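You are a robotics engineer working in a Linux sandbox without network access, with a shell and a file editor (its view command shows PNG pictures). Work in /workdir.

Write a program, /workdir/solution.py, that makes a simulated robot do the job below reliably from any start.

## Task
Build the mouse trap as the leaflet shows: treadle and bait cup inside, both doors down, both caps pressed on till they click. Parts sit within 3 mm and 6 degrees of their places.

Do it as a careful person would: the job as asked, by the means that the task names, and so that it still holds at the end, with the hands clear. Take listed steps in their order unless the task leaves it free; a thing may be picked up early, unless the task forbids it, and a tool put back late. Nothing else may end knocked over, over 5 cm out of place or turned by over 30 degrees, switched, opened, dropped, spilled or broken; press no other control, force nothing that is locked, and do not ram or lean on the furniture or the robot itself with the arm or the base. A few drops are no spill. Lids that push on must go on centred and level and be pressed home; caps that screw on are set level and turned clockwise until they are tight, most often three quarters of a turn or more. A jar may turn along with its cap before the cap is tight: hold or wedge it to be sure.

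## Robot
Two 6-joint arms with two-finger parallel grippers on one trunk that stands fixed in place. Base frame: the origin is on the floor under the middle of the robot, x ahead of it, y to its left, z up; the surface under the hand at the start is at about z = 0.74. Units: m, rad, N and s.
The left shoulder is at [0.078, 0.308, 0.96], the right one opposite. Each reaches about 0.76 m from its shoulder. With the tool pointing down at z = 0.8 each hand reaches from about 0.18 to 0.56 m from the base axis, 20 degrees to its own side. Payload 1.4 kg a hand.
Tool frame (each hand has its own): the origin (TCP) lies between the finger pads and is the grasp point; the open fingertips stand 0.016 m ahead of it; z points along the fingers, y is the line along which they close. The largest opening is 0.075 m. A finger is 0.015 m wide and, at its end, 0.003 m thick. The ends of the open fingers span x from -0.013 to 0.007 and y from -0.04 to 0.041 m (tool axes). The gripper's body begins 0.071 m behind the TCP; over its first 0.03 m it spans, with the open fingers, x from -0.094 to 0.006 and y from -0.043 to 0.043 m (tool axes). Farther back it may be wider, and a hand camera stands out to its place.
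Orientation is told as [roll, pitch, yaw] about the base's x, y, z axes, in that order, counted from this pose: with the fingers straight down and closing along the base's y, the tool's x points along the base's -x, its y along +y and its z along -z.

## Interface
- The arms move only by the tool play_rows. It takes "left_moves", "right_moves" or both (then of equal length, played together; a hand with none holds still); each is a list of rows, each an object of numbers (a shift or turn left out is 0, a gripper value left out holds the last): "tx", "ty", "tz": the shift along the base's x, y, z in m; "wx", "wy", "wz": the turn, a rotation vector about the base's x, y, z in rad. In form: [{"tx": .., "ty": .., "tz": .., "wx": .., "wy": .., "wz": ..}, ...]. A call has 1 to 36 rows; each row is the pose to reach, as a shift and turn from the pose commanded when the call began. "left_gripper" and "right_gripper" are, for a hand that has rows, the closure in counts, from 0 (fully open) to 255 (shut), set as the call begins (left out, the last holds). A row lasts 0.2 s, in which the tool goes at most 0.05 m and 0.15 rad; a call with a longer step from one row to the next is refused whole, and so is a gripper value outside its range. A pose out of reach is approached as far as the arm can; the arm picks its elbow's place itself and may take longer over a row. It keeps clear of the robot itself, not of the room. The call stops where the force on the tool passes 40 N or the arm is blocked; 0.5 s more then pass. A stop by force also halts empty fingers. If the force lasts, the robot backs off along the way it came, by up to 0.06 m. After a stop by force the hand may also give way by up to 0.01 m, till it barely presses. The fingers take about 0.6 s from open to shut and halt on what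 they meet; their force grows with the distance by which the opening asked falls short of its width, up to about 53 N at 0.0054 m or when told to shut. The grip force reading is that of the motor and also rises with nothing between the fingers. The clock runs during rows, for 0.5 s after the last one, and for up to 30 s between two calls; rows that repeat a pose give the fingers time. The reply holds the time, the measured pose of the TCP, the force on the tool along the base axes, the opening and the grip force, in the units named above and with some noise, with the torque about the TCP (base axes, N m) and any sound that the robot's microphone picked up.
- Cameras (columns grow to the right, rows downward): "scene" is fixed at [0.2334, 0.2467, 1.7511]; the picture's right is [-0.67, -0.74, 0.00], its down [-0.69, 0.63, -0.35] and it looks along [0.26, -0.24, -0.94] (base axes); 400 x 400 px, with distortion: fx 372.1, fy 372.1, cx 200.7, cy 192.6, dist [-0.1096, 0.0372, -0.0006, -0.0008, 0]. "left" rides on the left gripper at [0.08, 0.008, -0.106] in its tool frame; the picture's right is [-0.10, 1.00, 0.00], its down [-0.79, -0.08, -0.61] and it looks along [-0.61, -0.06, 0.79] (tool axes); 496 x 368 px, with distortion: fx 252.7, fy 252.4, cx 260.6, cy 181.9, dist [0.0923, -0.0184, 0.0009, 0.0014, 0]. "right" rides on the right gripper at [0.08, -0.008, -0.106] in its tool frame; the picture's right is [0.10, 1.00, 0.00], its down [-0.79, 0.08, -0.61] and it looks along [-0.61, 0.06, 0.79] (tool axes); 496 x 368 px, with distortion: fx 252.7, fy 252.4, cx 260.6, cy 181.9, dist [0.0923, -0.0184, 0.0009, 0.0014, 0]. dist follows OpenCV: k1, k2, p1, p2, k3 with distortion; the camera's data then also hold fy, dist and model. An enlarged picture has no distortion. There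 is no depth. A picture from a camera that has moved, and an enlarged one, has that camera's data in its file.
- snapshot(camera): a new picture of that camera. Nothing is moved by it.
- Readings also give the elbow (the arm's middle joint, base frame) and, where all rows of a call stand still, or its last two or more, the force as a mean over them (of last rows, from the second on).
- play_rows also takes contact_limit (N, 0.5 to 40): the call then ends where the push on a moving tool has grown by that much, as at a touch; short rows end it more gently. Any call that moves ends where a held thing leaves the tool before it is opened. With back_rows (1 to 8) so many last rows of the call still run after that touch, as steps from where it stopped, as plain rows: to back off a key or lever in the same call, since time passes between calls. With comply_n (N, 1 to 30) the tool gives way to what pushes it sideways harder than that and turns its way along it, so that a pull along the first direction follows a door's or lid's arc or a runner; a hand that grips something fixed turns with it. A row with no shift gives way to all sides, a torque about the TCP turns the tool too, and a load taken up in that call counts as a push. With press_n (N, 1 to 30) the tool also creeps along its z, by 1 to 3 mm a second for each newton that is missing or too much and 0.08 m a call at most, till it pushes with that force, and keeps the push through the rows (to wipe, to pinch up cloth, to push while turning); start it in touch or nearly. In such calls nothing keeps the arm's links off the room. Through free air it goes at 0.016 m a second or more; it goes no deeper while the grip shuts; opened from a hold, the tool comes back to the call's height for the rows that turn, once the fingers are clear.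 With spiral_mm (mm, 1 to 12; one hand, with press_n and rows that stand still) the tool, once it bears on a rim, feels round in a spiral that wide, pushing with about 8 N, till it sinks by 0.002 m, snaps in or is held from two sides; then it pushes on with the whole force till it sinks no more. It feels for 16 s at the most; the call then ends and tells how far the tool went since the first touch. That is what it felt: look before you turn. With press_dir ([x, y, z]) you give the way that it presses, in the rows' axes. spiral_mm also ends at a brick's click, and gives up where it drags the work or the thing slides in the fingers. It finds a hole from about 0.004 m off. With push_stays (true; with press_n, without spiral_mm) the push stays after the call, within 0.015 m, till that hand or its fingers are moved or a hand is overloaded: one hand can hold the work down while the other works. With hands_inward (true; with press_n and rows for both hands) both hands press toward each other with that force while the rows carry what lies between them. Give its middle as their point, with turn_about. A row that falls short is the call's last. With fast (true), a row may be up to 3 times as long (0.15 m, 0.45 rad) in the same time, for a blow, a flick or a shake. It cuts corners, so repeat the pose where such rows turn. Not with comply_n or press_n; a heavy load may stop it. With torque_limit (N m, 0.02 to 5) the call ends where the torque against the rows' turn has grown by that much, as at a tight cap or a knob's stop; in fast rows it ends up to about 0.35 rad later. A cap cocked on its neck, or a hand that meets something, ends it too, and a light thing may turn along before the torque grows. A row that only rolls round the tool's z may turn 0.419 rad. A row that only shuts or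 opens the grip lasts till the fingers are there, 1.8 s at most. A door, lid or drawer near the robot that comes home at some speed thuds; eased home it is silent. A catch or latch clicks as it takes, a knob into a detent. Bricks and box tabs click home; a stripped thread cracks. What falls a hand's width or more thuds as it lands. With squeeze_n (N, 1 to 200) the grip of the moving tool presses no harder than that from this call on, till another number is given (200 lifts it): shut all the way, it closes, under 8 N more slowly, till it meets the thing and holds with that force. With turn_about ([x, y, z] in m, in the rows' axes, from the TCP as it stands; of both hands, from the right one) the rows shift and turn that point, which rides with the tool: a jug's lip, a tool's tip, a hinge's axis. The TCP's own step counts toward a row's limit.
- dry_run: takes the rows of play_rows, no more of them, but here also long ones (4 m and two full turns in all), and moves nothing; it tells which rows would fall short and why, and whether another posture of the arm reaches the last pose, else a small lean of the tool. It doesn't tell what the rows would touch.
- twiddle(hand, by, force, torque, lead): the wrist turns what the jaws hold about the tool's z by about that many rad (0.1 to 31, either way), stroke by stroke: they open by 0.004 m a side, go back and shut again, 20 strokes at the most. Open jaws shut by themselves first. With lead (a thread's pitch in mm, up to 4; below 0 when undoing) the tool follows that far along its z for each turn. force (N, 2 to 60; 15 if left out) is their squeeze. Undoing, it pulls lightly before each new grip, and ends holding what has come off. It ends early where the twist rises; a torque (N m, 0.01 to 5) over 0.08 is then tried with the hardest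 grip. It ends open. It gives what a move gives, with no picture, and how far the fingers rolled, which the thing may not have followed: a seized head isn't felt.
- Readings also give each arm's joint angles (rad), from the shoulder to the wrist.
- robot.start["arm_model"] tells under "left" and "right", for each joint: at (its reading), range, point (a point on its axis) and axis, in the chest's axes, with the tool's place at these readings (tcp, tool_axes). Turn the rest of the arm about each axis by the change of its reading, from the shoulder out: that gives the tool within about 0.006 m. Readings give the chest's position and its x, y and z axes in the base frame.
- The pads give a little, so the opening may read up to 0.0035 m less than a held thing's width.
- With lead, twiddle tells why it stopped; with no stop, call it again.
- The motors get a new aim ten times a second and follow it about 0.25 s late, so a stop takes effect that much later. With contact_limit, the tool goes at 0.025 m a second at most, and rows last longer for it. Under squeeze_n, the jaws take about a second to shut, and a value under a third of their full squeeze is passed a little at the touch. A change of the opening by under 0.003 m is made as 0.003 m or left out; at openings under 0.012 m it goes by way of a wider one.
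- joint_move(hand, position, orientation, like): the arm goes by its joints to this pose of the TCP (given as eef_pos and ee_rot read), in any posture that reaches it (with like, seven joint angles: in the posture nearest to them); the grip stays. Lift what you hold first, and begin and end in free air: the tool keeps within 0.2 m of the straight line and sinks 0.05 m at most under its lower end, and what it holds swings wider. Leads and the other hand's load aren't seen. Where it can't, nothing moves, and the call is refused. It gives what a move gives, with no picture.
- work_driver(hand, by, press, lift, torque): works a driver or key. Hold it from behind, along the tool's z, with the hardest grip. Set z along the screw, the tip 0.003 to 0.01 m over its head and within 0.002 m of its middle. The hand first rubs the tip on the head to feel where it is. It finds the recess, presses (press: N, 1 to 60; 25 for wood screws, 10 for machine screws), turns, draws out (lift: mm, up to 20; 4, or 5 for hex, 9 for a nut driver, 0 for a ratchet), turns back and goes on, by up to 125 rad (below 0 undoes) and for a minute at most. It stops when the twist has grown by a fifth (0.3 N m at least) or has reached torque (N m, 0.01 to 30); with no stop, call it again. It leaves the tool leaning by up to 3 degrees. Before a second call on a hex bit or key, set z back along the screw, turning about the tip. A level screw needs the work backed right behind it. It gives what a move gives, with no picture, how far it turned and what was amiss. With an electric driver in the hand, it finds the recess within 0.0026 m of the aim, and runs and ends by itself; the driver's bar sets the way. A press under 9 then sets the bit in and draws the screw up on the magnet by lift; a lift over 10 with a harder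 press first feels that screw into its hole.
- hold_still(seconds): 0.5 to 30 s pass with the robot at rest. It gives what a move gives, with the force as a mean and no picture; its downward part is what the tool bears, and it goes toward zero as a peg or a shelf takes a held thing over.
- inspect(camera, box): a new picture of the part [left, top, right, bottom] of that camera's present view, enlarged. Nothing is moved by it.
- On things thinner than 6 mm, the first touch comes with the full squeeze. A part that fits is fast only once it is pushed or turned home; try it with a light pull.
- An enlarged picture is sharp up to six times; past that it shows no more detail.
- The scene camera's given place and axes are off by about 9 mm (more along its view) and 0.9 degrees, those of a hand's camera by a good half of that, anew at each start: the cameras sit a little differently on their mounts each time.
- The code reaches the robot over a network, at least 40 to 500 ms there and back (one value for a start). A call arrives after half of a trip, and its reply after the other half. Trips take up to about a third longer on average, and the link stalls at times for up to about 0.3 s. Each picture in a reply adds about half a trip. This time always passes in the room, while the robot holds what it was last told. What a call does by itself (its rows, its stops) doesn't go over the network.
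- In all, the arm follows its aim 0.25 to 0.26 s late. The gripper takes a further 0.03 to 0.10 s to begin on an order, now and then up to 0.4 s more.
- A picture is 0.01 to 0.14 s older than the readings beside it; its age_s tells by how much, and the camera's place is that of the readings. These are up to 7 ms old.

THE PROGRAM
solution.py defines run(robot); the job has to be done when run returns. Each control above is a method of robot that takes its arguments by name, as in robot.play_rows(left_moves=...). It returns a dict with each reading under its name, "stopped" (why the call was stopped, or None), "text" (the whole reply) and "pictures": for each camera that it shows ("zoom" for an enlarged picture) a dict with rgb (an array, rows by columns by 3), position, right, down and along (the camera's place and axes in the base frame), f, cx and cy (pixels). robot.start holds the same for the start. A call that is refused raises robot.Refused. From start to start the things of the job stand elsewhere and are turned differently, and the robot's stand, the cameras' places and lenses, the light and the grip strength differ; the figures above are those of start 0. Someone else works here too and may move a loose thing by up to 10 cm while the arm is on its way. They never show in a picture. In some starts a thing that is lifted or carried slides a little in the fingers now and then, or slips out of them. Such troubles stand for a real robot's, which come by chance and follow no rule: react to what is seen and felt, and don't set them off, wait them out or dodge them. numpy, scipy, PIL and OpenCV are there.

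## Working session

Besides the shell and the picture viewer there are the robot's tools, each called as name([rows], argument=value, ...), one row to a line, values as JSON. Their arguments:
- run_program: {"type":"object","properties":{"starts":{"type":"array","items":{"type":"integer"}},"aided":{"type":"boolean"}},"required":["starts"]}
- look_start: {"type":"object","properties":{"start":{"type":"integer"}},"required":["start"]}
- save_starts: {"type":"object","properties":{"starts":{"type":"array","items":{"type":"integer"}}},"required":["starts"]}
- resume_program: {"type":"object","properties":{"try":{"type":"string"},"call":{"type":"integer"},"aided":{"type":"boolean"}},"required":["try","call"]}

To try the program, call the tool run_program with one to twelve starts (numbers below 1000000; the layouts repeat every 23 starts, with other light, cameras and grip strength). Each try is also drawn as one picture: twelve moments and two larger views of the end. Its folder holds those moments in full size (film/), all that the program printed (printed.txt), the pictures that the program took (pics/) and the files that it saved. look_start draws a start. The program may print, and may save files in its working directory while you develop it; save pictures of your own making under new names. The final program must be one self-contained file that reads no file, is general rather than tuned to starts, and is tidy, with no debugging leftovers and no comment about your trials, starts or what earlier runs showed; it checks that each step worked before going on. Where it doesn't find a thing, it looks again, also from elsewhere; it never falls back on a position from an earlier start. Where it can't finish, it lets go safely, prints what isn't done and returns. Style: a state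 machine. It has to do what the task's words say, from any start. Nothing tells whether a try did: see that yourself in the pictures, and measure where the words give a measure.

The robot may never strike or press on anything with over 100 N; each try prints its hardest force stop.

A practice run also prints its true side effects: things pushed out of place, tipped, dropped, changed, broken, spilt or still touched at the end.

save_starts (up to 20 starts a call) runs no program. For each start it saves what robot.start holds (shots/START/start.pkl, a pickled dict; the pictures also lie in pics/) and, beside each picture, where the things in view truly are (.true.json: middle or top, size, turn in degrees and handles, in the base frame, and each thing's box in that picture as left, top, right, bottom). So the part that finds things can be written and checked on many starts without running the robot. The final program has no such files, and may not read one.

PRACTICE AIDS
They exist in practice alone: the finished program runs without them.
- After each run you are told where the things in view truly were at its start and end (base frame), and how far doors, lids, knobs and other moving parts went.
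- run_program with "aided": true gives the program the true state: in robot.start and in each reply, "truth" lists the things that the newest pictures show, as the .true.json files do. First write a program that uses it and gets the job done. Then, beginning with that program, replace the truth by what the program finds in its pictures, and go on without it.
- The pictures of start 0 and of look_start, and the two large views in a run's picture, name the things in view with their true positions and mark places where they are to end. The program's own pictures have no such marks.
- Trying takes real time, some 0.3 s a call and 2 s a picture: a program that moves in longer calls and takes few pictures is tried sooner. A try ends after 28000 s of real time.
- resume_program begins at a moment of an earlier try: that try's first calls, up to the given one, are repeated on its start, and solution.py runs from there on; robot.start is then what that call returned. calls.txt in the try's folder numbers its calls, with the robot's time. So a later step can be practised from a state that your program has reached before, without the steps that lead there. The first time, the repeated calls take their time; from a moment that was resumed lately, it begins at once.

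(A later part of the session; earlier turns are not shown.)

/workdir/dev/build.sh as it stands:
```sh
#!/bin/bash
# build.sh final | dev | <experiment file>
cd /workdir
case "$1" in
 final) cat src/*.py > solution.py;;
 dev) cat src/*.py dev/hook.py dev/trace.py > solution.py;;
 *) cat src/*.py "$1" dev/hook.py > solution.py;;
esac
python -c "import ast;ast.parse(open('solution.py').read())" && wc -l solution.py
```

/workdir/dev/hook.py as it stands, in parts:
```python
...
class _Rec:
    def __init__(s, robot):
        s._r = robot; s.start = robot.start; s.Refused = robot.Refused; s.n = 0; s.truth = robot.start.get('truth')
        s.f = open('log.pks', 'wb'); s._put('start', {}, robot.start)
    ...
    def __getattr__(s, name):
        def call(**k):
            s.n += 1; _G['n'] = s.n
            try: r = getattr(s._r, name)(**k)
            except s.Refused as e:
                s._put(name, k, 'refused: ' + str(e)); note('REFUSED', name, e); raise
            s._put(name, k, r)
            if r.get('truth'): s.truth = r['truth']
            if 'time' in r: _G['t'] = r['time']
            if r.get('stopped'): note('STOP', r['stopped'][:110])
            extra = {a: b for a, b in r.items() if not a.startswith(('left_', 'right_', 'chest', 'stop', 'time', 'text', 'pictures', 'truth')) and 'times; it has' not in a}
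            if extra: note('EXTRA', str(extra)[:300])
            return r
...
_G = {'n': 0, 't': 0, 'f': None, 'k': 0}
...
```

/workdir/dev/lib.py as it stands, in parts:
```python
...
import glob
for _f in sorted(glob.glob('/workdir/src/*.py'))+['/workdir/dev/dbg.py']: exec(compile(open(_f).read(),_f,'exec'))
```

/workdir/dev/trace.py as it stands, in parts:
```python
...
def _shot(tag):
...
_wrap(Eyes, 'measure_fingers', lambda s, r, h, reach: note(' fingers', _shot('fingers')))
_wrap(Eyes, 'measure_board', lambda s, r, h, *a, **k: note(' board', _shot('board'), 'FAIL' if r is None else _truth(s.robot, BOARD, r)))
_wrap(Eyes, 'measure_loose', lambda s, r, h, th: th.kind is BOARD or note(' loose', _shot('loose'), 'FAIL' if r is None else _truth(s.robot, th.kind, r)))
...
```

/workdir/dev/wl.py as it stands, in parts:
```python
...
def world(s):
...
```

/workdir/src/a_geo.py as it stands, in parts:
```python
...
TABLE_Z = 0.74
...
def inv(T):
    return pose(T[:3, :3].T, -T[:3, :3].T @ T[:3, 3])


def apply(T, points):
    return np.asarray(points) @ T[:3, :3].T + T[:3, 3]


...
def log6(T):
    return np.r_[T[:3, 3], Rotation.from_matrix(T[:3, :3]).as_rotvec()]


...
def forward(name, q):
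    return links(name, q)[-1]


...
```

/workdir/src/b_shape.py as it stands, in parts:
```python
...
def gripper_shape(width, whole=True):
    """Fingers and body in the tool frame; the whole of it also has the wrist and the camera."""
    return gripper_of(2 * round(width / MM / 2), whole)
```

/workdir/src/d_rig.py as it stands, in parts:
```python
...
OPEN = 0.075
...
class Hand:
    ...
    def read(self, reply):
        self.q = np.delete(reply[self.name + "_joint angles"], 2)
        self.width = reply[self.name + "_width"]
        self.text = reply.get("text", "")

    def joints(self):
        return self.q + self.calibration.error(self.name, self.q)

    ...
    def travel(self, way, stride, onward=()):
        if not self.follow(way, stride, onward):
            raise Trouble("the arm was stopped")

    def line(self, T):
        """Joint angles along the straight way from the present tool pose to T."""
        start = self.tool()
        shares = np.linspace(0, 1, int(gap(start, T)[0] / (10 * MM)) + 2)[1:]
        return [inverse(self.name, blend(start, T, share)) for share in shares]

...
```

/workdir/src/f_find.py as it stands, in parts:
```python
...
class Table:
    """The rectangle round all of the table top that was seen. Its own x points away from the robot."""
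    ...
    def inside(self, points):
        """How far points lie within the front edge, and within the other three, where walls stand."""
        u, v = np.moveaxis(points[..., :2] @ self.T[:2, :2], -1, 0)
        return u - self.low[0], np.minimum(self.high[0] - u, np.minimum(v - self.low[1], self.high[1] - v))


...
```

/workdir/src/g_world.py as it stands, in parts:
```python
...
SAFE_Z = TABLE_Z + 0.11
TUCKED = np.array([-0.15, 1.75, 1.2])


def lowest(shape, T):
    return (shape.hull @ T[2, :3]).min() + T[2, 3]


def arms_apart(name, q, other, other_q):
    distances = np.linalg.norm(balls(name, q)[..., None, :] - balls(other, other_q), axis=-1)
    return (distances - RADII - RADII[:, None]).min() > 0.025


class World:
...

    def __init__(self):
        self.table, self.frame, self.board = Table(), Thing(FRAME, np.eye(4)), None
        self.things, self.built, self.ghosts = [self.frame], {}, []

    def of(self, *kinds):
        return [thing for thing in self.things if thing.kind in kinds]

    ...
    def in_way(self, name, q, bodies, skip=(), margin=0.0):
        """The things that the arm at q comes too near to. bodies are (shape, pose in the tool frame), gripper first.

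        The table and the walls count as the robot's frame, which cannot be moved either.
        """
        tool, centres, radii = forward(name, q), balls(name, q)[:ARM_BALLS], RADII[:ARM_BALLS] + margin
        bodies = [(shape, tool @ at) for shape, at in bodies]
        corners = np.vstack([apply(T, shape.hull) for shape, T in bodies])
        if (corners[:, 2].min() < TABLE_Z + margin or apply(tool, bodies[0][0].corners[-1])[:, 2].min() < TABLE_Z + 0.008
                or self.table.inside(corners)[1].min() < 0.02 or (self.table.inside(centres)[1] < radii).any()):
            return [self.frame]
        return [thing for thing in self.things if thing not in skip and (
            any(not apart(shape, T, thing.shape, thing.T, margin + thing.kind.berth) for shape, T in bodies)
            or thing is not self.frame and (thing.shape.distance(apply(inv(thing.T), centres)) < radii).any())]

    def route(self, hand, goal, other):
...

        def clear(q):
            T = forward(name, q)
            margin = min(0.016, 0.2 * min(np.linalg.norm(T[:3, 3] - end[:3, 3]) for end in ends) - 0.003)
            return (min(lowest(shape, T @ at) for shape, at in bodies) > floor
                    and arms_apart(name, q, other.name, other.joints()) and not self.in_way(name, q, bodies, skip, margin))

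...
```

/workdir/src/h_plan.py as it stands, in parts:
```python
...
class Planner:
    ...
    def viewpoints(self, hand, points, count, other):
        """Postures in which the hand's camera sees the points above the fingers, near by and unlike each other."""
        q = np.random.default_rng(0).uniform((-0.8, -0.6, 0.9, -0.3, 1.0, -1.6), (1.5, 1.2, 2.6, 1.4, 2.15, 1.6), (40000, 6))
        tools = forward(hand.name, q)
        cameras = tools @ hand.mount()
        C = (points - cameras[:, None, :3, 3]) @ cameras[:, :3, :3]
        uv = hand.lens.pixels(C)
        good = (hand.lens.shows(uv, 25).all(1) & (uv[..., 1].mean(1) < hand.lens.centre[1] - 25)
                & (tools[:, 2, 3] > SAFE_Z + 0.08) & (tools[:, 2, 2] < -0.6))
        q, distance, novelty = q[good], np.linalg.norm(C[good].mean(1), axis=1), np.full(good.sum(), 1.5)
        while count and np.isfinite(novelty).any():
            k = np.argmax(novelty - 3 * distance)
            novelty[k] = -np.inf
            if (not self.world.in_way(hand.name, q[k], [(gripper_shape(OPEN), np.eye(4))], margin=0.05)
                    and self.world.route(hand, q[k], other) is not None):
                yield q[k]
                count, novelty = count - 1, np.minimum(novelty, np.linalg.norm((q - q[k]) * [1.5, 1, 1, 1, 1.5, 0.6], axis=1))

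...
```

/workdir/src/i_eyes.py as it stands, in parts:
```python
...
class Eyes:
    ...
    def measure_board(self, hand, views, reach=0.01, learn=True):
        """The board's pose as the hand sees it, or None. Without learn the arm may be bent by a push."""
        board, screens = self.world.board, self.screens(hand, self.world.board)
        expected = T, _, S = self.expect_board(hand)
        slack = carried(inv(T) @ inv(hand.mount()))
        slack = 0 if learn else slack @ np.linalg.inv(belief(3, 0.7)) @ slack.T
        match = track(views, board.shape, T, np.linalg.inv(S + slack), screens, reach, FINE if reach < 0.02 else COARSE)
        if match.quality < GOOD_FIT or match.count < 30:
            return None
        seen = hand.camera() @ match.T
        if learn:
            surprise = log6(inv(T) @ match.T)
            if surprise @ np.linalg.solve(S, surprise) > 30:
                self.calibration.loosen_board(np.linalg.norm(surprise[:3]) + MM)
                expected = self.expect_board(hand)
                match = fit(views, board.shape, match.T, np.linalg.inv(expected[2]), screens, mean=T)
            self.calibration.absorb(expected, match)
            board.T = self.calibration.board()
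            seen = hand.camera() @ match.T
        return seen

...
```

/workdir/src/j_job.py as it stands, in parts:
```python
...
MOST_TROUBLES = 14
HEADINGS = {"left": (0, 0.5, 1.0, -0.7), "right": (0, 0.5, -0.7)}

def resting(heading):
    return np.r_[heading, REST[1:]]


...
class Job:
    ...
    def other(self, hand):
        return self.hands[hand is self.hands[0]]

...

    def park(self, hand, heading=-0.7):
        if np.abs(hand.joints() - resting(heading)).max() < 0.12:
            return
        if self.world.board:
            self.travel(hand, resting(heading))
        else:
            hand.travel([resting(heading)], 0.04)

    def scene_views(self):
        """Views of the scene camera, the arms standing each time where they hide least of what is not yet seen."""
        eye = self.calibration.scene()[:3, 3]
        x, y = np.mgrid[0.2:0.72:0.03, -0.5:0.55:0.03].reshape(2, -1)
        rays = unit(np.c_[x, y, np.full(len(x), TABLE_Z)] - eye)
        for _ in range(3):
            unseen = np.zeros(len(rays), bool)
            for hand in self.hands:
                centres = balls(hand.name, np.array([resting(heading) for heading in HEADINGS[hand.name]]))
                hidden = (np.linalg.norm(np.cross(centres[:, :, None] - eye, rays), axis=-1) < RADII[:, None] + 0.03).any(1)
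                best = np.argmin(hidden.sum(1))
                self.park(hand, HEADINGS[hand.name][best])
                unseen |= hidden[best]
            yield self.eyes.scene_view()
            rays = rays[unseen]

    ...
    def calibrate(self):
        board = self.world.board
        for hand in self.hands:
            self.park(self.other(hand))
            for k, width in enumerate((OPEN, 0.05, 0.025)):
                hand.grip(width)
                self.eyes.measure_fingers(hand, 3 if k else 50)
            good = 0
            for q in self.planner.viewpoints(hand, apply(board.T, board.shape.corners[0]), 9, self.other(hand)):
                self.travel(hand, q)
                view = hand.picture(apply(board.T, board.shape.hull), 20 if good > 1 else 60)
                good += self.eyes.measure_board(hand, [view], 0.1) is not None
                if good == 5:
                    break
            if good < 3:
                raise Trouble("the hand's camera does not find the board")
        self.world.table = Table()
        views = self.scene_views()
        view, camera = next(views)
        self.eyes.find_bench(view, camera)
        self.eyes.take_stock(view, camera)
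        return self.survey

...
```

```bash
cd /workdir && cat > dev/ov.py <<'E'
import sys,cv2,glob,numpy as np
run=glob.glob('/workdir/runs/*'+sys.argv[1])[-1] if not sys.argv[1][0]=='/' else sys.argv[1]
run=sorted(glob.glob('/workdir/runs/*'+sys.argv[1]))[-1] if not sys.argv[1][0]=='/' else sys.argv[1]
ks=[]
for a in sys.argv[2:]:
    ks+=list(range(int(a.split('-')[0]),int(a.split('-')[-1])+1))
ims=[cv2.imread(f'{run}/ov/{k:03d}.jpg') for k in ks];ims=[cv2.resize(i,(496,369)) for i in ims if i is not None]
n=3 if len(ims)>4 else 2
if len(ims)<=2: ims=[cv2.resize(i,None,fx=1.5,fy=1.5,interpolation=cv2.INTER_CUBIC) for i in ims];n=len(ims)
while len(ims)%n: ims.append(ims[0]*0)
cv2.imwrite('/workdir/dev/o.png',np.vstack([np.hstack(ims[k:k+n]) for k in range(0,len(ims),n)]))
E
cut -c1-200 runs/011_start33/notes.txt | head -24; cut -c1-200 runs/011_start23/notes.txt; python dev/ov.py 011_start23 1-9
```

```text
[0 0s] LOCATE cpu 1
[1 2s] EXTRA {"left joints allow a turn about the tool's z of": [2.269, -2.269]}
[2 4s] EXTRA {"right joints allow a turn about the tool's z of": [2.269, -2.269]}
[3 4s] EXTRA {'taken': ''}
[12 4s] CALIBRATE cpu 3
[13 10s] EXTRA {"left joints allow a turn about the tool's z of": [2.269, -2.269]}
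[13 10s]  grip 75.0 -> 74.9
[14 10s]  fingers #1 q0.87 n120 d(5.75 6.49 0.34 | -0.50 -0.04 -0.12) sd(0.1 0.2 0.3|0.2 0.3 0.3)
[15 12s] EXTRA {"left joints allow a turn about the tool's z of": [2.269, -2.269]}
[15 12s]  grip 50.0 -> 50.2
[16 12s]  fingers #2 q0.85 n120 d(-0.23 -0.13 0.22 | -0.03 0.02 -0.15) sd(0.1 0.1 0.2|0.2 0.2 0.2)
[17 15s] EXTRA {"left joints allow a turn about the tool's z of": [2.269, -2.269]}
[17 15s]  grip 25.0 -> 25.1
[18 15s]  fingers #3 q0.89 n120 d(-0.01 -0.06 0.01 | 0.01 0.05 -0.03) sd(0.1 0.0 0.2|0.1 0.2 0.2)
[19 21s] EXTRA {"left joints allow a turn about the tool's z of": [1.745, -2.269]}
[20 21s]  board #4 q0.80 n798 d(-6.52 -1.96 -2.39 | -0.05 -0.86 -0.55) sd(0.1 0.2 0.2|0.1 0.1 0.1)  truth[ 1.   3.  -0.1] yaw0
[21 25s] EXTRA {"left joints allow a turn about the tool's z of": [2.967, -1.222]}
[22 25s]  board #5 q0.79 n532 d(0.17 -1.20 0.02 | -0.12 -0.37 0.07) sd(0.2 0.4 0.4|0.2 0.1 0.1)  truth[-1.   0.9 -0.1] yaw0
[23 30s] EXTRA {"left joints allow a turn about the tool's z of": [0.524, -0.698]}
[24 30s]  board #6 q0.77 n817 d(0.45 0.46 -5.08 | 0.21 -0.11 0.11) sd(0.2 0.2 0.2|0.1 0.1 0.1)  truth[-2.2  2.2 -1.6] yaw0
[25 33s] EXTRA {"left joints allow a turn about the tool's z of": [0.698, -3.316]}
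[26 33s]  board #7 q0.80 n768 d(0.34 2.83 -3.98 | 0.44 0.17 0.16) sd(0.1 0.2 0.3|0.1 0.1 0.1)  truth[-1.7  2.8 -1.2] yaw0
[27 38s] EXTRA {"left joints allow a turn about the tool's z of": [2.967, -1.222]}
[28 38s]  board #8 q0.77 n796 d(-3.56 0.32 -1.40 | 0.16 0.07 -0.25) sd(0.1 0.2 0.2|0.1 0.1 0.1)  truth[-4.6  0.5 -1.2] yaw0
[0 0s] LOCATE cpu 1
[1 2s] EXTRA {"left joints allow a turn about the tool's z of": [2.269, -2.269]}
[2 4s] EXTRA {"right joints allow a turn about the tool's z of": [2.269, -2.269]}
[3 4s] EXTRA {'taken': ''}
[12 4s] CALIBRATE cpu 3
[13 12s] EXTRA {"left joints allow a turn about the tool's z of": [2.269, -2.269]}
[13 12s]  grip 75.0 -> 75.0
[14 12s]  fingers #1 q0.99 n120 d(3.19 -3.03 5.83 | 0.07 0.32 0.18) sd(0.1 0.2 0.3|0.2 0.3 0.3)
[15 15s] EXTRA {"left joints allow a turn about the tool's z of": [2.269, -2.269]}
[15 15s]  grip 50.0 -> 49.9
[16 15s]  fingers #2 q0.97 n120 d(0.10 0.03 -0.11 | 0.07 0.04 0.06) sd(0.1 0.1 0.3|0.2 0.2 0.2)
[17 18s] EXTRA {"left joints allow a turn about the tool's z of": [2.269, -2.269]}
[17 18s]  grip 25.0 -> 25.1
[18 18s]  fingers #3 q0.96 n93 d(-0.01 0.03 0.05 | 0.00 0.06 -0.03) sd(0.1 0.1 0.3|0.1 0.2 0.2)
[19 22s] EXTRA {"left joints allow a turn about the tool's z of": [2.793, -1.396]}
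[20 22s]  board #4 q0.78 n783 d(3.64 -19.56 -14.58 | -3.51 0.59 -2.09) sd(0.1 0.1 0.3|0.1 0.1 0.1)  truth[11.   8.2 -0.5] yaw0
[21 27s] EXTRA {"left joints allow a turn about the tool's z of": [1.745, -2.443]}
[22 27s]  board #5 q0.77 n650 d(1.26 -2.27 -2.75 | -0.69 0.21 -0.32) sd(0.1 0.3 0.4|0.2 0.2 0.1)  truth[ 9.7  6.1 -0.4] yaw0
[23 30s] EXTRA {"left joints allow a turn about the tool's z of": [2.094, -2.094]}
[24 30s]  board #6 q0.73 n796 d(-0.99 0.57 -0.92 | 0.32 0.32 0.30) sd(0.1 0.2 0.2|0.1 0.1 0.1)  truth[10.6  3.8 -0.2] yaw1
[25 34s] EXTRA {"left joints allow a turn about the tool's z of": [0.524, -3.665]}
[26 34s]  board #7 q0.76 n778 d(-0.58 -0.21 -0.19 | -0.10 0.11 -0.02) sd(0.2 0.1 0.2|0.1 0.1 0.0)  truth[10.5  3.2 -0.2] yaw1
[27 40s] EXTRA {"left joints allow a turn about the tool's z of": [3.84, -0.349]}
[28 40s]  board #8 q0.73 n631 d(1.91 -0.18 0.56 | 0.04 -0.16 -0.08) sd(0.1 0.3 0.3|0.1 0.1 0.1)  truth[10.1  2.3  0. ] yaw1
[29 44s] EXTRA {"left joints allow a turn about the tool's z of": [2.269, -2.269]}
[30 46s] EXTRA {"right joints allow a turn about the tool's z of": [2.269, -2.269]}
[30 46s]  grip 75.0 -> 75.0
[31 46s]  fingers #9 q0.98 n120 d(3.02 -3.23 -1.92 | 0.06 0.26 -0.12) sd(0.1 0.2 0.3|0.2 0.2 0.3)
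[32 49s] EXTRA {"right joints allow a turn about the tool's z of": [2.269, -2.269]}
[32 49s]  grip 50.0 -> 49.9
[33 49s]  fingers #10 q0.99 n120 d(0.15 -0.07 -0.14 | -0.07 0.05 -0.09) sd(0.1 0.1 0.2|0.1 0.2 0.2)
[34 52s] EXTRA {"right joints allow a turn about the tool's z of": [2.269, -2.269]}
[34 52s]  grip 25.0 -> 25.1
[35 52s]  fingers #11 q0.98 n120 d(-0.03 -0.03 0.11 | -0.02 0.09 -0.04) sd(0.1 0.0 0.2|0.1 0.1 0.1)
[35 52s] TROUBLE the hand's camera does not find the board
[35 52s] RECOVER cpu 11
[35 52s] GIVE_UP cpu 11
```

View /workdir/dev/o.png

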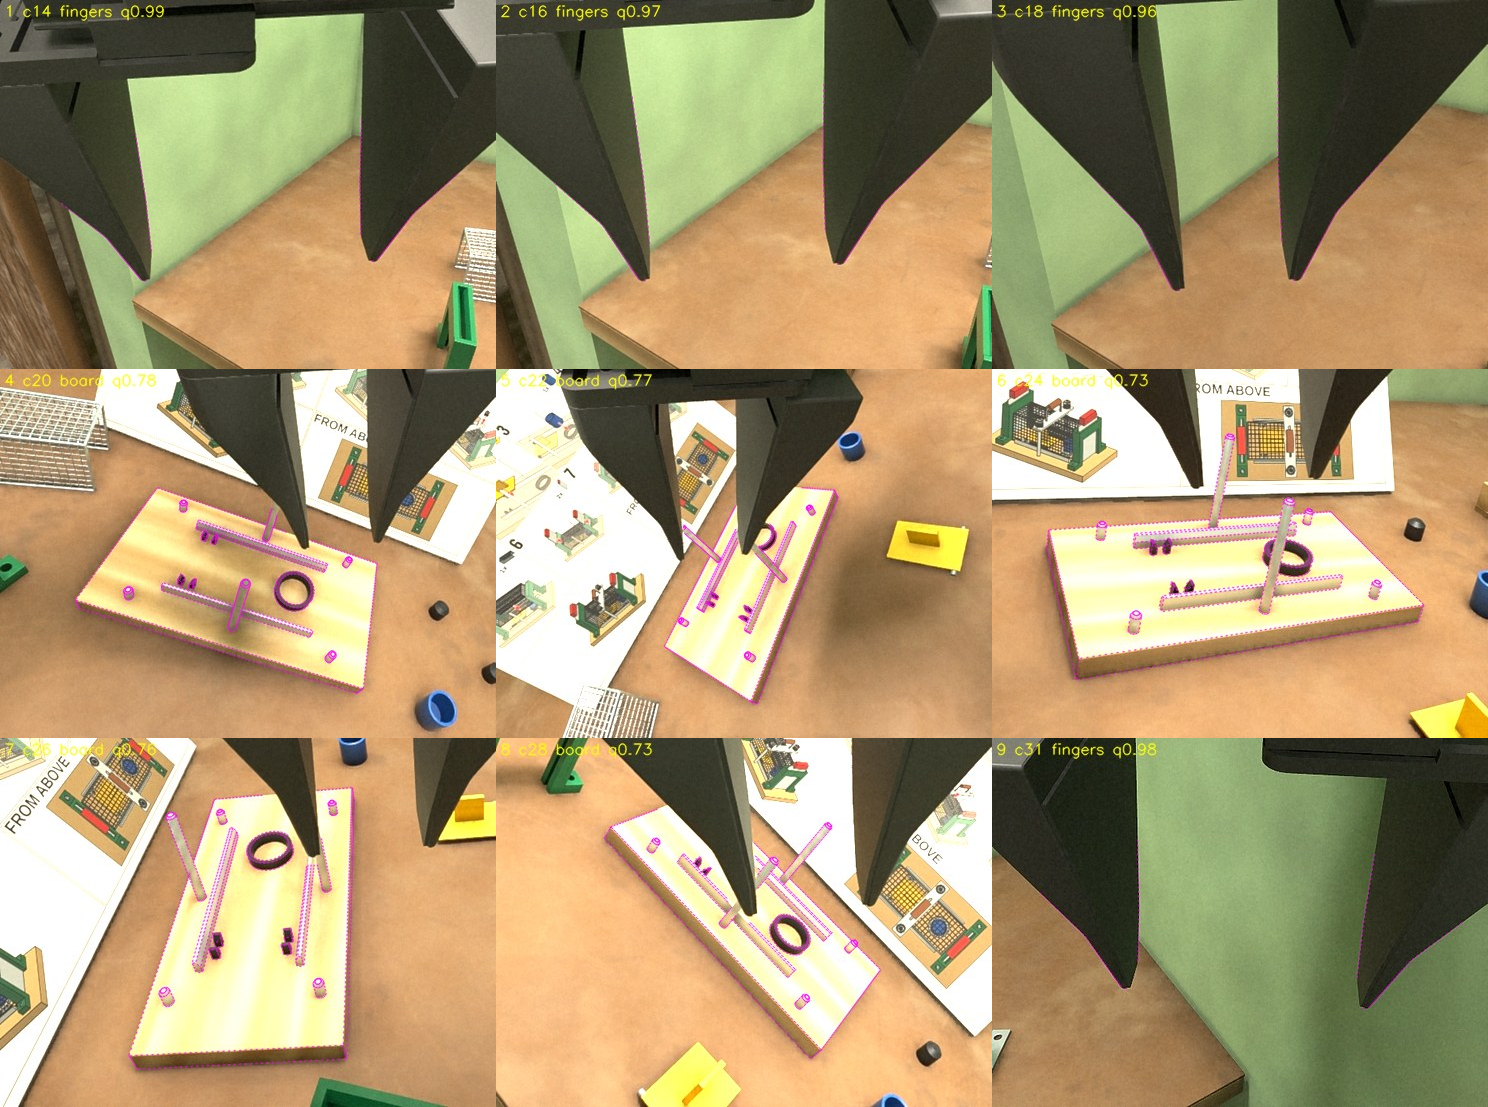

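```bash
cd /workdir && cat > dev/ed.py <<'E'
def sub(f,a,b,n=1):
    f=f if '/' in f else [x for x in __import__('glob').glob('/workdir/src/*.py') if x.split('/')[-1].startswith(f)][0]
    s=open(f).read()
    assert s.count(a)>=1,(f,a)
    assert n==0 or s.count(a)==1,('many',f,a)
    open(f,'w').write(s.replace(a,b))
def between(f,a,b,new):
    f=f if '/' in f else [x for x in __import__('glob').glob('/workdir/src/*.py') if x.split('/')[-1].startswith(f)][0]
    s=open(f).read();i=s.index(a);j=s.index(b,i) if b else len(s)
    open(f,'w').write(s[:i]+new+s[j:])
E
python - <<'E'
exec(open('/workdir/dev/ed.py').read())
sub('dev/hook.py',"and 'times; it has' not in a}","and 'times; it has' not in a and 'joints allow' not in a and a != 'taken'}")
sub('f','''    def __init__(self):
        self.cells = np.zeros((0, 2), np.float32)
''','''    def __init__(self):
        self.start_anew()

    def start_anew(self):
        self.cells = np.zeros((0, 2), np.float32)
''')
sub('j',"self.world.table = Table()","self.world.table.start_anew()")
between('j','    def park(self','    def scene_views','''    def park(self, hand, heading=None):
        """Draws the arm in, turned to that heading or else as far outward as the walls allow."""
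        for heading in (-0.7, -0.35, 0) if heading is None else (heading,):
            if not self.world.board or not self.world.in_way(hand.name, resting(heading), BARE_HAND, margin=0.04):
                break
        if np.abs(hand.joints() - resting(heading)).max() < 0.12:
            return
        if self.world.board:
            self.travel(hand, resting(heading))
        else:
            hand.travel([resting(heading)], 0.04)

''')
sub('j','HEADINGS = {"left": (0, 0.5, 1.0, -0.7), "right": (0, 0.5, -0.7)}','HEADINGS = {"left": (0, 0.5, 1.0), "right": (0, 0.5)}')
sub('g','TUCKED = np.array([-0.15, 1.75, 1.2])\n','TUCKED = np.array([-0.15, 1.75, 1.2])\nBARE_HAND = [(gripper_shape(OPEN), np.eye(4))]\n')
sub('h','[(gripper_shape(OPEN), np.eye(4))], margin','BARE_HAND, margin')
sub('g','''        if (corners[:, 2].min() < TABLE_Z + margin or apply(tool, bodies[0][0].corners[-1])[:, 2].min() < TABLE_Z + 0.008
                or self.table.inside(corners)[1].min() < 0.02 or (self.table.inside(centres)[1] < radii).any()):''','''        if (corners[:, 2].min() < TABLE_Z + margin or apply(tool, bodies[0][0].corners[-1])[:, 2].min() < TABLE_Z + 0.008
                or self.table.inside(corners)[1].min() < 0.02 + margin or (self.table.inside(centres)[1] < radii).any()):''')
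between('g','        def clear(q):','        for share in','''        close = set(self.in_way(name, start, bodies, skip))

        def clear(q):
            T = forward(name, q)
            gone, left = (np.linalg.norm(T[:3, 3] - end[:3, 3]) for end in ends)
            hit = set(self.in_way(name, q, bodies, skip, min(0.016, 0.2 * min(gone, left) - 0.003)))
            return (min(lowest(shape, T @ at) for shape, at in bodies) > floor
                    and arms_apart(name, q, other.name, other.joints()) and not (hit - close if gone < 0.06 else hit))

''')
sub('i','''            surprise = log6(inv(T) @ match.T)
            if surprise @ np.linalg.solve(S, surprise) > 30:''','''            surprise = log6(inv(T) @ match.T)
            match.chi = surprise @ np.linalg.solve(S, surprise)
            if match.chi > 40:''')
sub('dev/trace.py',"_shot('board'), ","_shot('board'), 'chi%.0f' % getattr(_G['last'], 'chi', -1), ")
E
dev/build.sh dev
```

```text
2183 solution.py
```

run_program(starts=[33,23], aided=true)

```text
start 33: the program ran to its end; ended at 1251 s after 684 calls; force stops 0; side effects: mt treadle is still touched; picture: runs/012_start33/film.png
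truly, at the start (base frame, m): trap board middle [0.422, -0.182, 0.784], turned 20.0 degrees; trap treadle middle [0.295, -0.086, 0.754], turned 25.0 degrees; bait cup middle [0.491, -0.011, 0.752], turned -111.0 degrees; mesh tunnel middle [0.603, -0.071, 0.77], turned -6.0 degrees; carrying handle middle [0.426, -0.362, 0.759], turned 139.0 degrees; door guide middle [0.653, 0.074, 0.779], turned -149.0 degrees; drop door middle [0.254, -0.397, 0.797], turned -135.0 degrees; door guide middle [0.536, 0.071, 0.779], turned -117.0 degrees; drop door middle [0.214, -0.436, 0.797], turned -135.0 degrees; push cap middle [0.175, -0.27, 0.748], turned -105.0 degrees; push cap middle [0.254, -0.14, 0.748], turned -11.0 degrees; mouse trap leaflet middle [0.632, -0.344, 0.873], turned -135.0 degrees
truly, at the end (base frame, m): trap board middle [0.422, -0.183, 0.784], turned 20.0 degrees; trap treadle middle [0.402, -0.191, 0.769], turned 20.0 degrees; bait cup middle [0.491, -0.011, 0.752], turned -111.0 degrees; mesh tunnel middle [0.603, -0.071, 0.77], turned -6.0 degrees; carrying handle middle [0.426, -0.362, 0.759], turned 139.0 degrees; door guide middle [0.653, 0.074, 0.779], turned -149.0 degrees; door guide middle [0.536, 0.071, 0.779], turned -117.0 degrees; push cap middle [0.175, -0.27, 0.748], turned -105.0 degrees; push cap middle [0.254, -0.14, 0.748], turned -11.0 degrees; mouse trap leaflet middle [0.632, -0.344, 0.873], turned -135.0 degrees
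insert: the treadle does not go into its place
Not built in: treadle, cup, guide, guide, tunnel, door, door, handle, cap, cap
calls 684 cpu 354

start 23: the program ran to its end; ended at 293 s after 221 calls; force stops 0; side effects: mt treadle is still touched; picture: runs/012_start23/film.png
truly, at the start (base frame, m): trap board middle [0.526, 0.098, 0.784], turned -89.0 degrees; trap treadle middle [0.38, 0.027, 0.754], turned 2.0 degrees; bait cup middle [0.473, -0.074, 0.752], turned -75.0 degrees; mesh tunnel middle [0.565, 0.332, 0.77], turned -70.0 degrees; carrying handle middle [0.429, -0.288, 0.759], turned -121.0 degrees; door guide middle [0.406, 0.372, 0.779], turned -74.0 degrees; drop door middle [0.56, -0.201, 0.797], turned -90.0 degrees; door guide middle [0.43, 0.273, 0.779], turned -104.0 degrees; drop door middle [0.56, -0.257, 0.797], turned -90.0 degrees; push cap middle [0.522, -0.134, 0.748], turned 14.0 degrees; push cap middle [0.564, -0.081, 0.748], turned 81.0 degrees
truly, at the end (base frame, m): trap board middle [0.425, 0.067, 0.784], turned -73.0 degrees; trap treadle middle [0.417, 0.087, 0.773], turned -73.0 degrees; bait cup middle [0.473, -0.074, 0.752], turned -75.0 degrees; mesh tunnel middle [0.565, 0.332, 0.77], turned -70.0 degrees; carrying handle middle [0.429, -0.288, 0.759], turned -121.0 degrees; door guide middle [0.406, 0.372, 0.779], turned -74.0 degrees; drop door middle [0.56, -0.201, 0.797], turned -90.0 degrees; door guide middle [0.43, 0.273, 0.779], turned -104.0 degrees; drop door middle [0.56, -0.257, 0.797], turned -90.0 degrees; push cap middle [0.522, -0.134, 0.748], turned 14.0 degrees; push cap middle [0.564, -0.081, 0.748], turned 81.0 degrees; mouse trap leaflet middle [0.731, 0.099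, 0.873], turned -91.0 degrees
insert: the treadle does not go into its place
Not built in: treadle, cup, guide, guide, tunnel, door, door, handle, cap, cap
calls 221 cpu 41
```

```bash
cd /workdir; tail -n +14 runs/012_start23/notes.txt | cut -c1-210 | head -130
```

```text
[30 44s]  grip 75.0 -> 75.0
[31 44s]  fingers #9 q0.96 n120 d(3.03 -3.15 -1.85 | 0.12 0.34 0.03) sd(0.1 0.2 0.3|0.2 0.3 0.3)
[32 47s]  grip 50.0 -> 49.9
[33 47s]  fingers #10 q0.91 n120 d(0.12 -0.10 0.02 | -0.06 0.14 -0.08) sd(0.1 0.1 0.2|0.1 0.2 0.2)
[34 50s]  grip 25.0 -> 25.1
[35 50s]  fingers #11 q0.97 n120 d(-0.09 -0.09 0.09 | -0.07 0.02 -0.16) sd(0.1 0.0 0.2|0.1 0.2 0.1)
[37 53s]  board #12 q0.78 n790 d(-5.25 -18.16 -1.45 | -0.28 1.89 -1.10) sd(0.1 0.2 0.3|0.1 0.1 0.1) chi12  truth[  3.8 -10.5  -0.3] yaw-1
[39 59s]  board #13 q0.82 n668 d(-3.98 -4.43 0.31 | -0.48 0.06 0.64) sd(0.2 0.1 0.4|0.2 0.2 0.1) chi6  truth[  2.4 -10.5  -0.1] yaw-1
[41 64s]  board #14 q0.78 n796 d(-2.42 -2.73 0.20 | 0.02 0.12 0.28) sd(0.1 0.2 0.2|0.1 0.1 0.1) chi5  truth[  1.8 -11.7   0.1] yaw-1
[43 67s]  board #15 q0.76 n800 d(-1.21 -1.15 1.68 | -0.07 -0.09 -0.04) sd(0.1 0.3 0.2|0.1 0.1 0.1) chi3  truth[  1.4 -15.7  -0.7] yaw-2
[45 71s]  board #16 q0.74 n809 d(4.46 0.39 -3.86 | -0.25 -0.42 0.03) sd(0.3 0.1 0.2|0.1 0.1 0.0) chi16  truth[  1.1 -20.6  -2.4] yaw-2
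[57 78s]  stock ['door truth[-13.5 -20.9   0. ] yaw-2', 'door truth[-10.2 -22.1   0. ] yaw-2', 'guide truth[ 11.5 -15.    0. ] yaw-3', 'guide truth[  7.8 -15.8   0. ] yaw-2', 'treadle truth[ -1.9 -13.   -0.2] y
[57 78s] SURVEY cpu 13
[57 78s] PLAN cpu 13
[57 78s] MOVE treadle left lean 12 w4 cost 0.0 0.0 [0.3779 0.014 ] -> [0.475 0.525]
[57 78s] APPROACH cpu 15
[58 89s]  grip 22.6 -> 22.0
[61 92s]  loose #17 q0.67 n204 d(-1.53 -0.01 1.05 | 0.06 0.02 0.04) sd(0.3 0.1 0.6|0.3 0.4 0.2)  truth[ -5.1 -14.1   6.1] yaw-3
[61 92s] PLAN cpu 15
[61 92s] MOVE treadle left lean 12 w4 cost 0.0 0.0 [0.3752 0.0128] -> [0.475 0.525]
[61 92s] APPROACH cpu 18
[62 97s]  grip 22.6 -> 22.0
[65 98s]  loose #18 q0.65 n175 d(-0.56 -0.01 0.90 | 0.26 -0.15 -0.04) sd(0.4 0.1 0.7|0.3 0.4 0.2)  truth[ -5.1 -14.4   5.4] yaw-3
[65 98s] GRASP cpu 18
[66 103s]  settle (-0.04 -0.77 1.63 | -0.07 -0.37 -0.35) lag [-3.  5. -2.  1. -6. -8.]
[67 103s]  loose #19 q0.67 n169 d(-0.89 0.02 0.13 | 0.37 -0.10 -0.10) sd(0.3 0.1 0.4|0.2 0.3 0.2)  truth[ -3.3 -14.9   4. ] yaw-3
[68 105s]  settle (0.82 0.53 0.14 | -0.01 0.16 0.07) lag [-0.  3.  3. -4. -4. -5.]
[69 105s]  loose #20 q0.68 n177 d(-0.97 0.00 -0.00 | 0.31 0.06 -0.11) sd(0.3 0.1 0.4|0.2 0.3 0.2)  truth[ -3.5 -13.9   3.8] yaw-2
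[70 108s]  lower True (-0.31 0.68 -0.34 | -0.08 -0.06 0.30)
[71 110s]  grip 0.0 -> 2.9
[71 110s] LIFT cpu 19
[73 114s]  held #21 q0.66 n152 d(-0.22 0.30 -1.09 | 0.25 0.58 -0.13) sd(0.3 0.1 0.3|0.3 0.4 0.2) w2.9  truth[ -5.1 -13.5   2.8] yaw-2
[73 114s] CARRY cpu 19
[74 120s] SET_DOWN cpu 19
[75 120s]  held #22 q0.65 n152 d(-0.22 0.23 -1.12 | -0.04 0.47 -0.08) sd(0.3 0.1 0.3|0.3 0.4 0.2) w2.9  truth[ 15.7 -17.7   4.6] yaw-2
[76 123s]  settle (-0.26 -0.41 -0.72 | -0.19 -0.01 -0.19) lag [-2.  3. -1. -1. -7. -9.]
[77 123s]  held #23 q0.68 n152 d(-0.28 0.30 -0.96 | 0.12 -0.02 -0.08) sd(0.3 0.1 0.3|0.3 0.4 0.2) w2.9  truth[ 15.4 -15.5   5.2] yaw-2
[78 126s] STOP stopped in row 6 (left hand): the force on the tool changed by as much as was asked; the commanded pose now li
[78 126s]  lower False (-0.28 -0.33 7.04 | 0.02 -0.20 0.13)
[78 126s] RELEASE cpu 19
[80 129s]  grip 22.6 -> 22.9
[84 134s]  loose #24 q0.62 n196 d(-0.42 -0.14 1.25 | 0.10 -0.30 -0.20) sd(0.3 0.1 0.6|0.3 0.4 0.2)  truth[ 15.6 -15.5   7.6] yaw-1
[84 134s] PLAN cpu 20
[84 134s] MOVE board left lean 30 w6 cost 0.3 0.4 [0.5273 0.0789] -> [0.425 0.05 ]
[84 134s] APPROACH cpu 22
[85 138s]  grip 25.0 -> 26.0
[87 142s]  board #25 q0.73 n733 d(-1.98 0.12 -0.61 | -0.12 0.10 0.17) sd(0.1 0.2 0.3|0.1 0.1 0.1) chi2  truth[  1.6 -17.9  -0.6] yaw-2
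[87 142s] GRASP cpu 22
[88 146s]  settle (0.54 -0.11 -1.48 | 0.17 0.43 0.63) lag [ 0. -5.  9. -7. -0.  2.]
[89 146s]  board #26 q0.74 n762 d(-0.86 1.13 -0.71 | 0.02 0.04 0.06) sd(0.1 0.1 0.1|0.1 0.1 0.1) chi4  truth[  2.1 -18.7  -0.6] yaw-2
[90 148s]  lower True (-0.21 -0.08 0.10 | 0.54 0.01 0.27)
[91 151s]  grip 0.0 -> 5.3
[91 151s] LIFT cpu 23
[93 154s]  held #27 q0.75 n652 d(-0.31 0.50 -0.22 | 0.02 0.08 0.39) sd(0.1 0.1 0.1|0.1 0.1 0.1) w5.3  truth[  0.6 -19.5   1.2] yaw-2
[93 154s] CARRY cpu 23
[94 156s] SET_DOWN cpu 23
[95 156s]  held #28 q0.75 n652 d(-0.29 0.41 -0.18 | 0.03 0.07 0.41) sd(0.1 0.1 0.1|0.1 0.1 0.1) w5.3  truth[ -0.  -16.3   1.2] yaw-2
[96 160s]  settle (-3.75 0.89 -1.95 | 0.13 0.75 0.58) lag [-0. -2. -2. -7. 12.  9.]
[97 160s]  held #29 q0.76 n653 d(-0.26 0.36 -0.18 | 0.05 0.01 0.38) sd(0.1 0.1 0.1|0.1 0.1 0.1) w5.3  truth[  1.9 -16.6   0.2] yaw-2
[98 163s] STOP stopped in row 6 (left hand): the force on the tool changed by as much as was asked; the commanded pose now li
[98 163s]  lower True (0.30 -0.11 2.05 | 0.26 0.02 -0.06)
[98 163s] RELEASE cpu 23
[100 166s]  grip 25.0 -> 25.3
[103 171s]  board #30 q0.74 n654 d(-0.13 -1.46 0.81 | -0.03 -0.26 0.40) sd(0.1 0.3 0.3|0.1 0.1 0.1) chi2  truth[  0.2 -18.1   0.5] yaw-2
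[103 171s] PLAN cpu 23
[103 171s] MOVE treadle left lean 12 w4 cost 0.0 0.0 [0.4749 0.5247] -> seat
[103 171s] APPROACH cpu 26
[104 176s]  grip 22.6 -> 22.2
[107 180s]  loose #31 q0.62 n197 d(-0.49 -0.11 1.15 | 0.09 -0.13 -0.23) sd(0.3 0.1 0.6|0.3 0.4 0.2)  truth[ 16.6 -17.8   7.3] yaw-2
[107 180s] GRASP cpu 26
[108 184s]  settle (3.50 2.31 2.98 | -0.72 -1.02 -1.28) lag [ -2.   3.   1.   3.  -2. -15.]
[109 184s]  loose #32 q0.67 n181 d(-0.70 -0.04 0.42 | 0.05 -0.21 -0.06) sd(0.3 0.1 0.4|0.2 0.3 0.2)  truth[ 15.9 -16.5   4.5] yaw-2
[110 187s]  settle (0.65 0.58 -1.64 | 0.06 -0.43 0.27) lag [ -2.   4.  -8.  19.  -1. -10.]
[111 187s]  loose #33 q0.58 n170 d(0.09 -0.07 0.80 | -0.00 0.84 -0.13) sd(0.3 0.1 0.4|0.2 0.3 0.2)  truth[ 17.2 -16.4   6. ] yaw-2
[112 189s]  settle (-0.39 -0.09 1.25 | -0.01 0.38 0.18) lag [-2.  1.  3.  4. -1. -7.]
[113 189s]  loose #34 q0.64 n178 d(-0.85 -0.03 0.25 | 0.13 0.02 -0.08) sd(0.3 0.1 0.4|0.2 0.3 0.2)  truth[ 16.1 -16.3   5.5] yaw-2
[114 191s]  settle (0.57 -0.13 -0.49 | -0.01 0.00 0.03) lag [-3. -2.  6.  4. -1. -7.]
[115 191s]  loose #35 q0.65 n175 d(-0.81 -0.07 0.31 | 0.10 -0.11 -0.10) sd(0.3 0.1 0.4|0.2 0.3 0.2)  truth[ 16.6 -16.7   5.2] yaw-2
[116 194s]  lower True (-0.46 0.06 1.16 | 0.05 -0.07 0.04)
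[117 196s]  grip 0.0 -> 2.9
[117 196s] LIFT cpu 28
[119 200s]  held #36 q0.65 n152 d(-0.10 0.23 -1.11 | -0.05 0.58 -0.10) sd(0.3 0.1 0.3|0.3 0.4 0.2) w2.9  truth[ 15.1 -17.6   5.4] yaw-2
[119 200s] CARRY cpu 28
[121 205s]  board #37 q0.76 n519 d(-0.67 0.79 0.43 | -0.03 -0.02 0.11) sd(0.2 0.1 0.3|0.1 0.1 0.1) chi1  truth[  0.5 -16.5   0.1] yaw-2
[122 205s]  held #38 q0.73 n152 d(-0.08 0.26 -1.23 | 0.27 0.58 -0.25) sd(0.2 0.1 0.3|0.3 0.4 0.2) w2.9  truth[  0.7 -12.7   2.5] yaw-2
[123 209s]  settle (0.59 1.59 -0.12 | 0.00 -0.12 -0.26) lag [ 2.  0.  2.  7.  1. -7.]
[125 209s]  held #39 q0.64 n152 d(0.02 0.15 -1.15 | -0.35 0.11 -0.10) sd(0.3 0.1 0.3|0.3 0.4 0.2) w2.9  truth[  1.2 -13.    2.3] yaw-3
[125 209s]  board #40 q0.80 n968 d(0.61 0.48 -0.70 | -0.18 -0.08 0.04) sd(0.1 0.0 0.1|0.1 0.1 0.0) chi6  truth[  0.9 -17.1  -0.8] yaw-2
[125 209s]   off (-1.77 0.30 28.19 | -0.51 -0.54 0.36) side 1.97 up 28.02 F [0.0, -0.2, -0.1]
[125 209s] LINE_UP cpu 28
[126 212s]  settle (0.19 0.92 1.20 | -0.00 -0.08 -0.07) lag [ 5.  4.  0.  5.  2. -6.]
[128 212s]  held #41 q0.70 n154 d(-0.42 0.31 -0.71 | 0.06 0.28 -0.15) sd(0.2 0.1 0.3|0.3 0.4 0.2) w2.9  truth[  1.3 -11.6   3.3] yaw-2
[128 212s]  board #42 q0.82 n813 d(-0.37 0.30 -0.21 | -0.13 -0.02 0.10) sd(0.1 0.0 0.1|0.1 0.1 0.0) chi1  truth[  1.  -16.5  -0.4] yaw-2
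[128 212s]   off (-0.61 0.30 13.77 | 0.40 0.03 -0.05) side 0.72 up 13.78 F [0.6, -0.2, 0.4]
[129 214s]  settle (-0.07 0.16 -0.11 | -0.00 0.29 -0.05) lag [ 4.  1.  5. -0. -1. -8.]
[131 214s]  held #43 q0.70 n153 d(-0.22 0.29 -0.94 | 0.05 0.14 -0.11) sd(0.2 0.1 0.3|0.3 0.4 0.2) w2.9  truth[  1.2 -12.3   2.8] yaw-2
[131 214s]  board #44 q0.80 n791 d(-0.19 0.23 -0.30 | -0.10 -0.02 0.06) sd(0.1 0.0 0.1|0.1 0.1 0.0) chi1  truth[  1.1 -16.6  -0.5] yaw-2
[131 214s]   off (-0.21 -0.16 12.29 | -0.02 0.15 0.10) side 0.31 up 12.33 F [-0.3, 0.0, 0.1]
[131 214s] INSERT cpu 29
[132 217s] STOP stopped in row 2 (left hand): the force on the tool changed by as much as was asked; the commanded pose now li
[134 217s]  held #45 q0.71 n152 d(-0.25 0.28 -0.94 | 0.08 0.25 -0.19) sd(0.3 0.1 0.3|0.3 0.4 0.2) w2.9  truth[  1.1 -12.8   2.7] yaw-2
[134 217s]  board #46 q0.80 n793 d(0.38 -0.13 -0.05 | -0.09 -0.06 0.02) sd(0.1 0.0 0.1|0.1 0.1 0.0) chi-1  truth[  1.  -17.2  -0.2] yaw-2
[134 217s]   off (-0.24 -0.12 12.01 | 0.04 0.06 -0.09) side 0.30 up 12.03 F [0.0, -1.3, 1.1]
[137 219s]  held #47 q0.71 n152 d(-0.27 0.28 -0.92 | 0.10 0.22 -0.18) sd(0.3 0.1 0.3|0.3 0.4 0.2) w2.9  truth[  0.5 -12.4   1.1] yaw-2
[137 219s]  board #48 q0.81 n791 d(-0.22 -0.70 -1.63 | -0.24 0.07 0.02) sd(0.1 0.0 0.1|0.1 0.1 0.0) chi-1  truth[  0.4 -16.8  -1.8] yaw-2
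[137 219s]   off (-0.24 -0.10 11.94 | 0.06 0.06 -0.08) side 0.26 up 11.96 F [-0.8, 0.1, 6.9]
[138 222s] STOP stopped in row 3 (left hand): the force on the tool changed by as much as was asked; the commanded pose now li
[140 222s]  held #49 q0.69 n152 d(-0.32 0.28 -0.89 | 0.02 0.35 -0.28) sd(0.3 0.1 0.3|0.3 0.4 0.2) w2.9  truth[  1.3 -12.3   2.5] yaw-2
[140 222s]  board #50 q0.80 n792 d(0.03 0.14 -0.27 | -0.13 -0.05 0.05) sd(0.1 0.0 0.1|0.1 0.1 0.0) chi-1  truth[  1.2 -16.8  -0.5] yaw-2
[140 222s]   off (-0.39 -0.16 12.02 | -0.03 0.03 -0.11) side 0.45 up 12.03 F [1.5, -1.7, 3.4]
[143 224s]  held #51 q0.68 n152 d(-0.16 0.24 -1.03 | -0.01 0.19 -0.11) sd(0.3 0.1 0.3|0.3 0.4 0.2) w2.9  truth[  0.9 -13.7   3.5] yaw-3
[143 224s]  board #52 q0.81 n790 d(0.92 -0.44 0.49 | -0.04 -0.11 -0.10) sd(0.1 0.0 0.1|0.1 0.1 0.0) chi1  truth[  0.8 -17.8   0.2] yaw-2
[143 224s]   off (-1.24 -1.16 12.23 | -0.47 0.17 -0.61) side 1.97 up 12.29 F [0.2, -0.1, 0.0]
[143 224s] LINE_UP cpu 31
[144 227s]  settle (-2.11 0.08 -1.88 | 0.74 0.30 0.75) lag [  2.  -5.   8. -10.   5.   6.]
[146 227s]  held #53 q0.67 n153 d(-0.14 0.20 -0.99 | 0.09 0.05 0.07) sd(0.3 0.1 0.3|0.3 0.4 0.2) w2.9  truth[  0.8 -12.5   1.8] yaw-2
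[146 227s]  board #54 q0.81 n825 d(-0.84 0.56 -0.66 | -0.11 0.02 0.17) sd(0.1 0.0 0.1|0.1 0.1 0.0) chi2  truth[  1.4 -16.3  -0.8] yaw-2
[146 227s]   off (0.66 -3.15 11.67 | -0.38 0.05 -0.93) side 3.64 up 11.69 F [-0.7, -0.3, 2.4]
[147 230s]  settle (-0.03 -0.69 -0.01 | -0.29 -0.19 -0.27) lag [ 1. -2.  2. -1.  3. -1.]
[149 230s]  held #55 q0.71 n154 d(-0.47 0.29 -0.75 | 0.22 0.46 -0.01) sd(0.2 0.1 0.3|0.3 0.4 0.2) w2.9  truth[  1.7 -12.6   3. ] yaw-2
[149 230s]  board #56 q0.81 n785 d(0.12 0.08 -0.08 | -0.04 -0.04 0.03) sd(0.1 0.0 0.1|0.1 0.1 0.0) chi0  truth[  1.3 -17.   -0.3] yaw-2
[149 230s]   off (-0.32 0.16 12.28 | 0.30 0.27 0.33) side 0.49 up 12.36 F [0.4, 0.8, 0.1]
[149 230s] INSERT cpu 32
[150 232s] STOP stopped in row 3 (left hand): the force on the tool changed by as much as was asked; the commanded pose now li
[152 232s]  held #57 q0.66 n153 d(-0.30 0.23 -0.95 | -0.14 0.32 -0.16) sd(0.3 0.1 0.3|0.3 0.4 0.2) w2.9  truth[  0.7 -13.7   3.2] yaw-3
[152 232s]  board #58 q0.81 n778 d(0.40 -0.54 0.24 | -0.12 -0.07 0.01) sd(0.1 0.0 0.1|0.1 0.1 0.0) chi-1  truth[  0.9 -17.5   0. ] yaw-2
[152 232s]   off (-0.78 -0.38 12.20 | -0.17 0.33 0.30) side 1.03 up 12.31 F [-1.7, 0.1, 0.2]
[153 235s] STOP stopped in row 3 (left hand): the force on the tool changed by as much as was asked; the commanded pose now li
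[155 235s]  held #59 q0.71 n153 d(-0.30 0.27 -0.94 | -0.03 0.34 -0.20) sd(0.2 0.1 0.3|0.3 0.4 0.2) w2.9  truth[  1.6 -12.5   2.6] yaw-2
[155 235s]  board #60 q0.80 n792 d(-0.16 0.20 -0.20 | -0.08 -0.04 0.08) sd(0.1 0.0 0.1|0.1 0.1 0.0) chi-1  truth[  1.5 -16.7  -0.4] yaw-2
```

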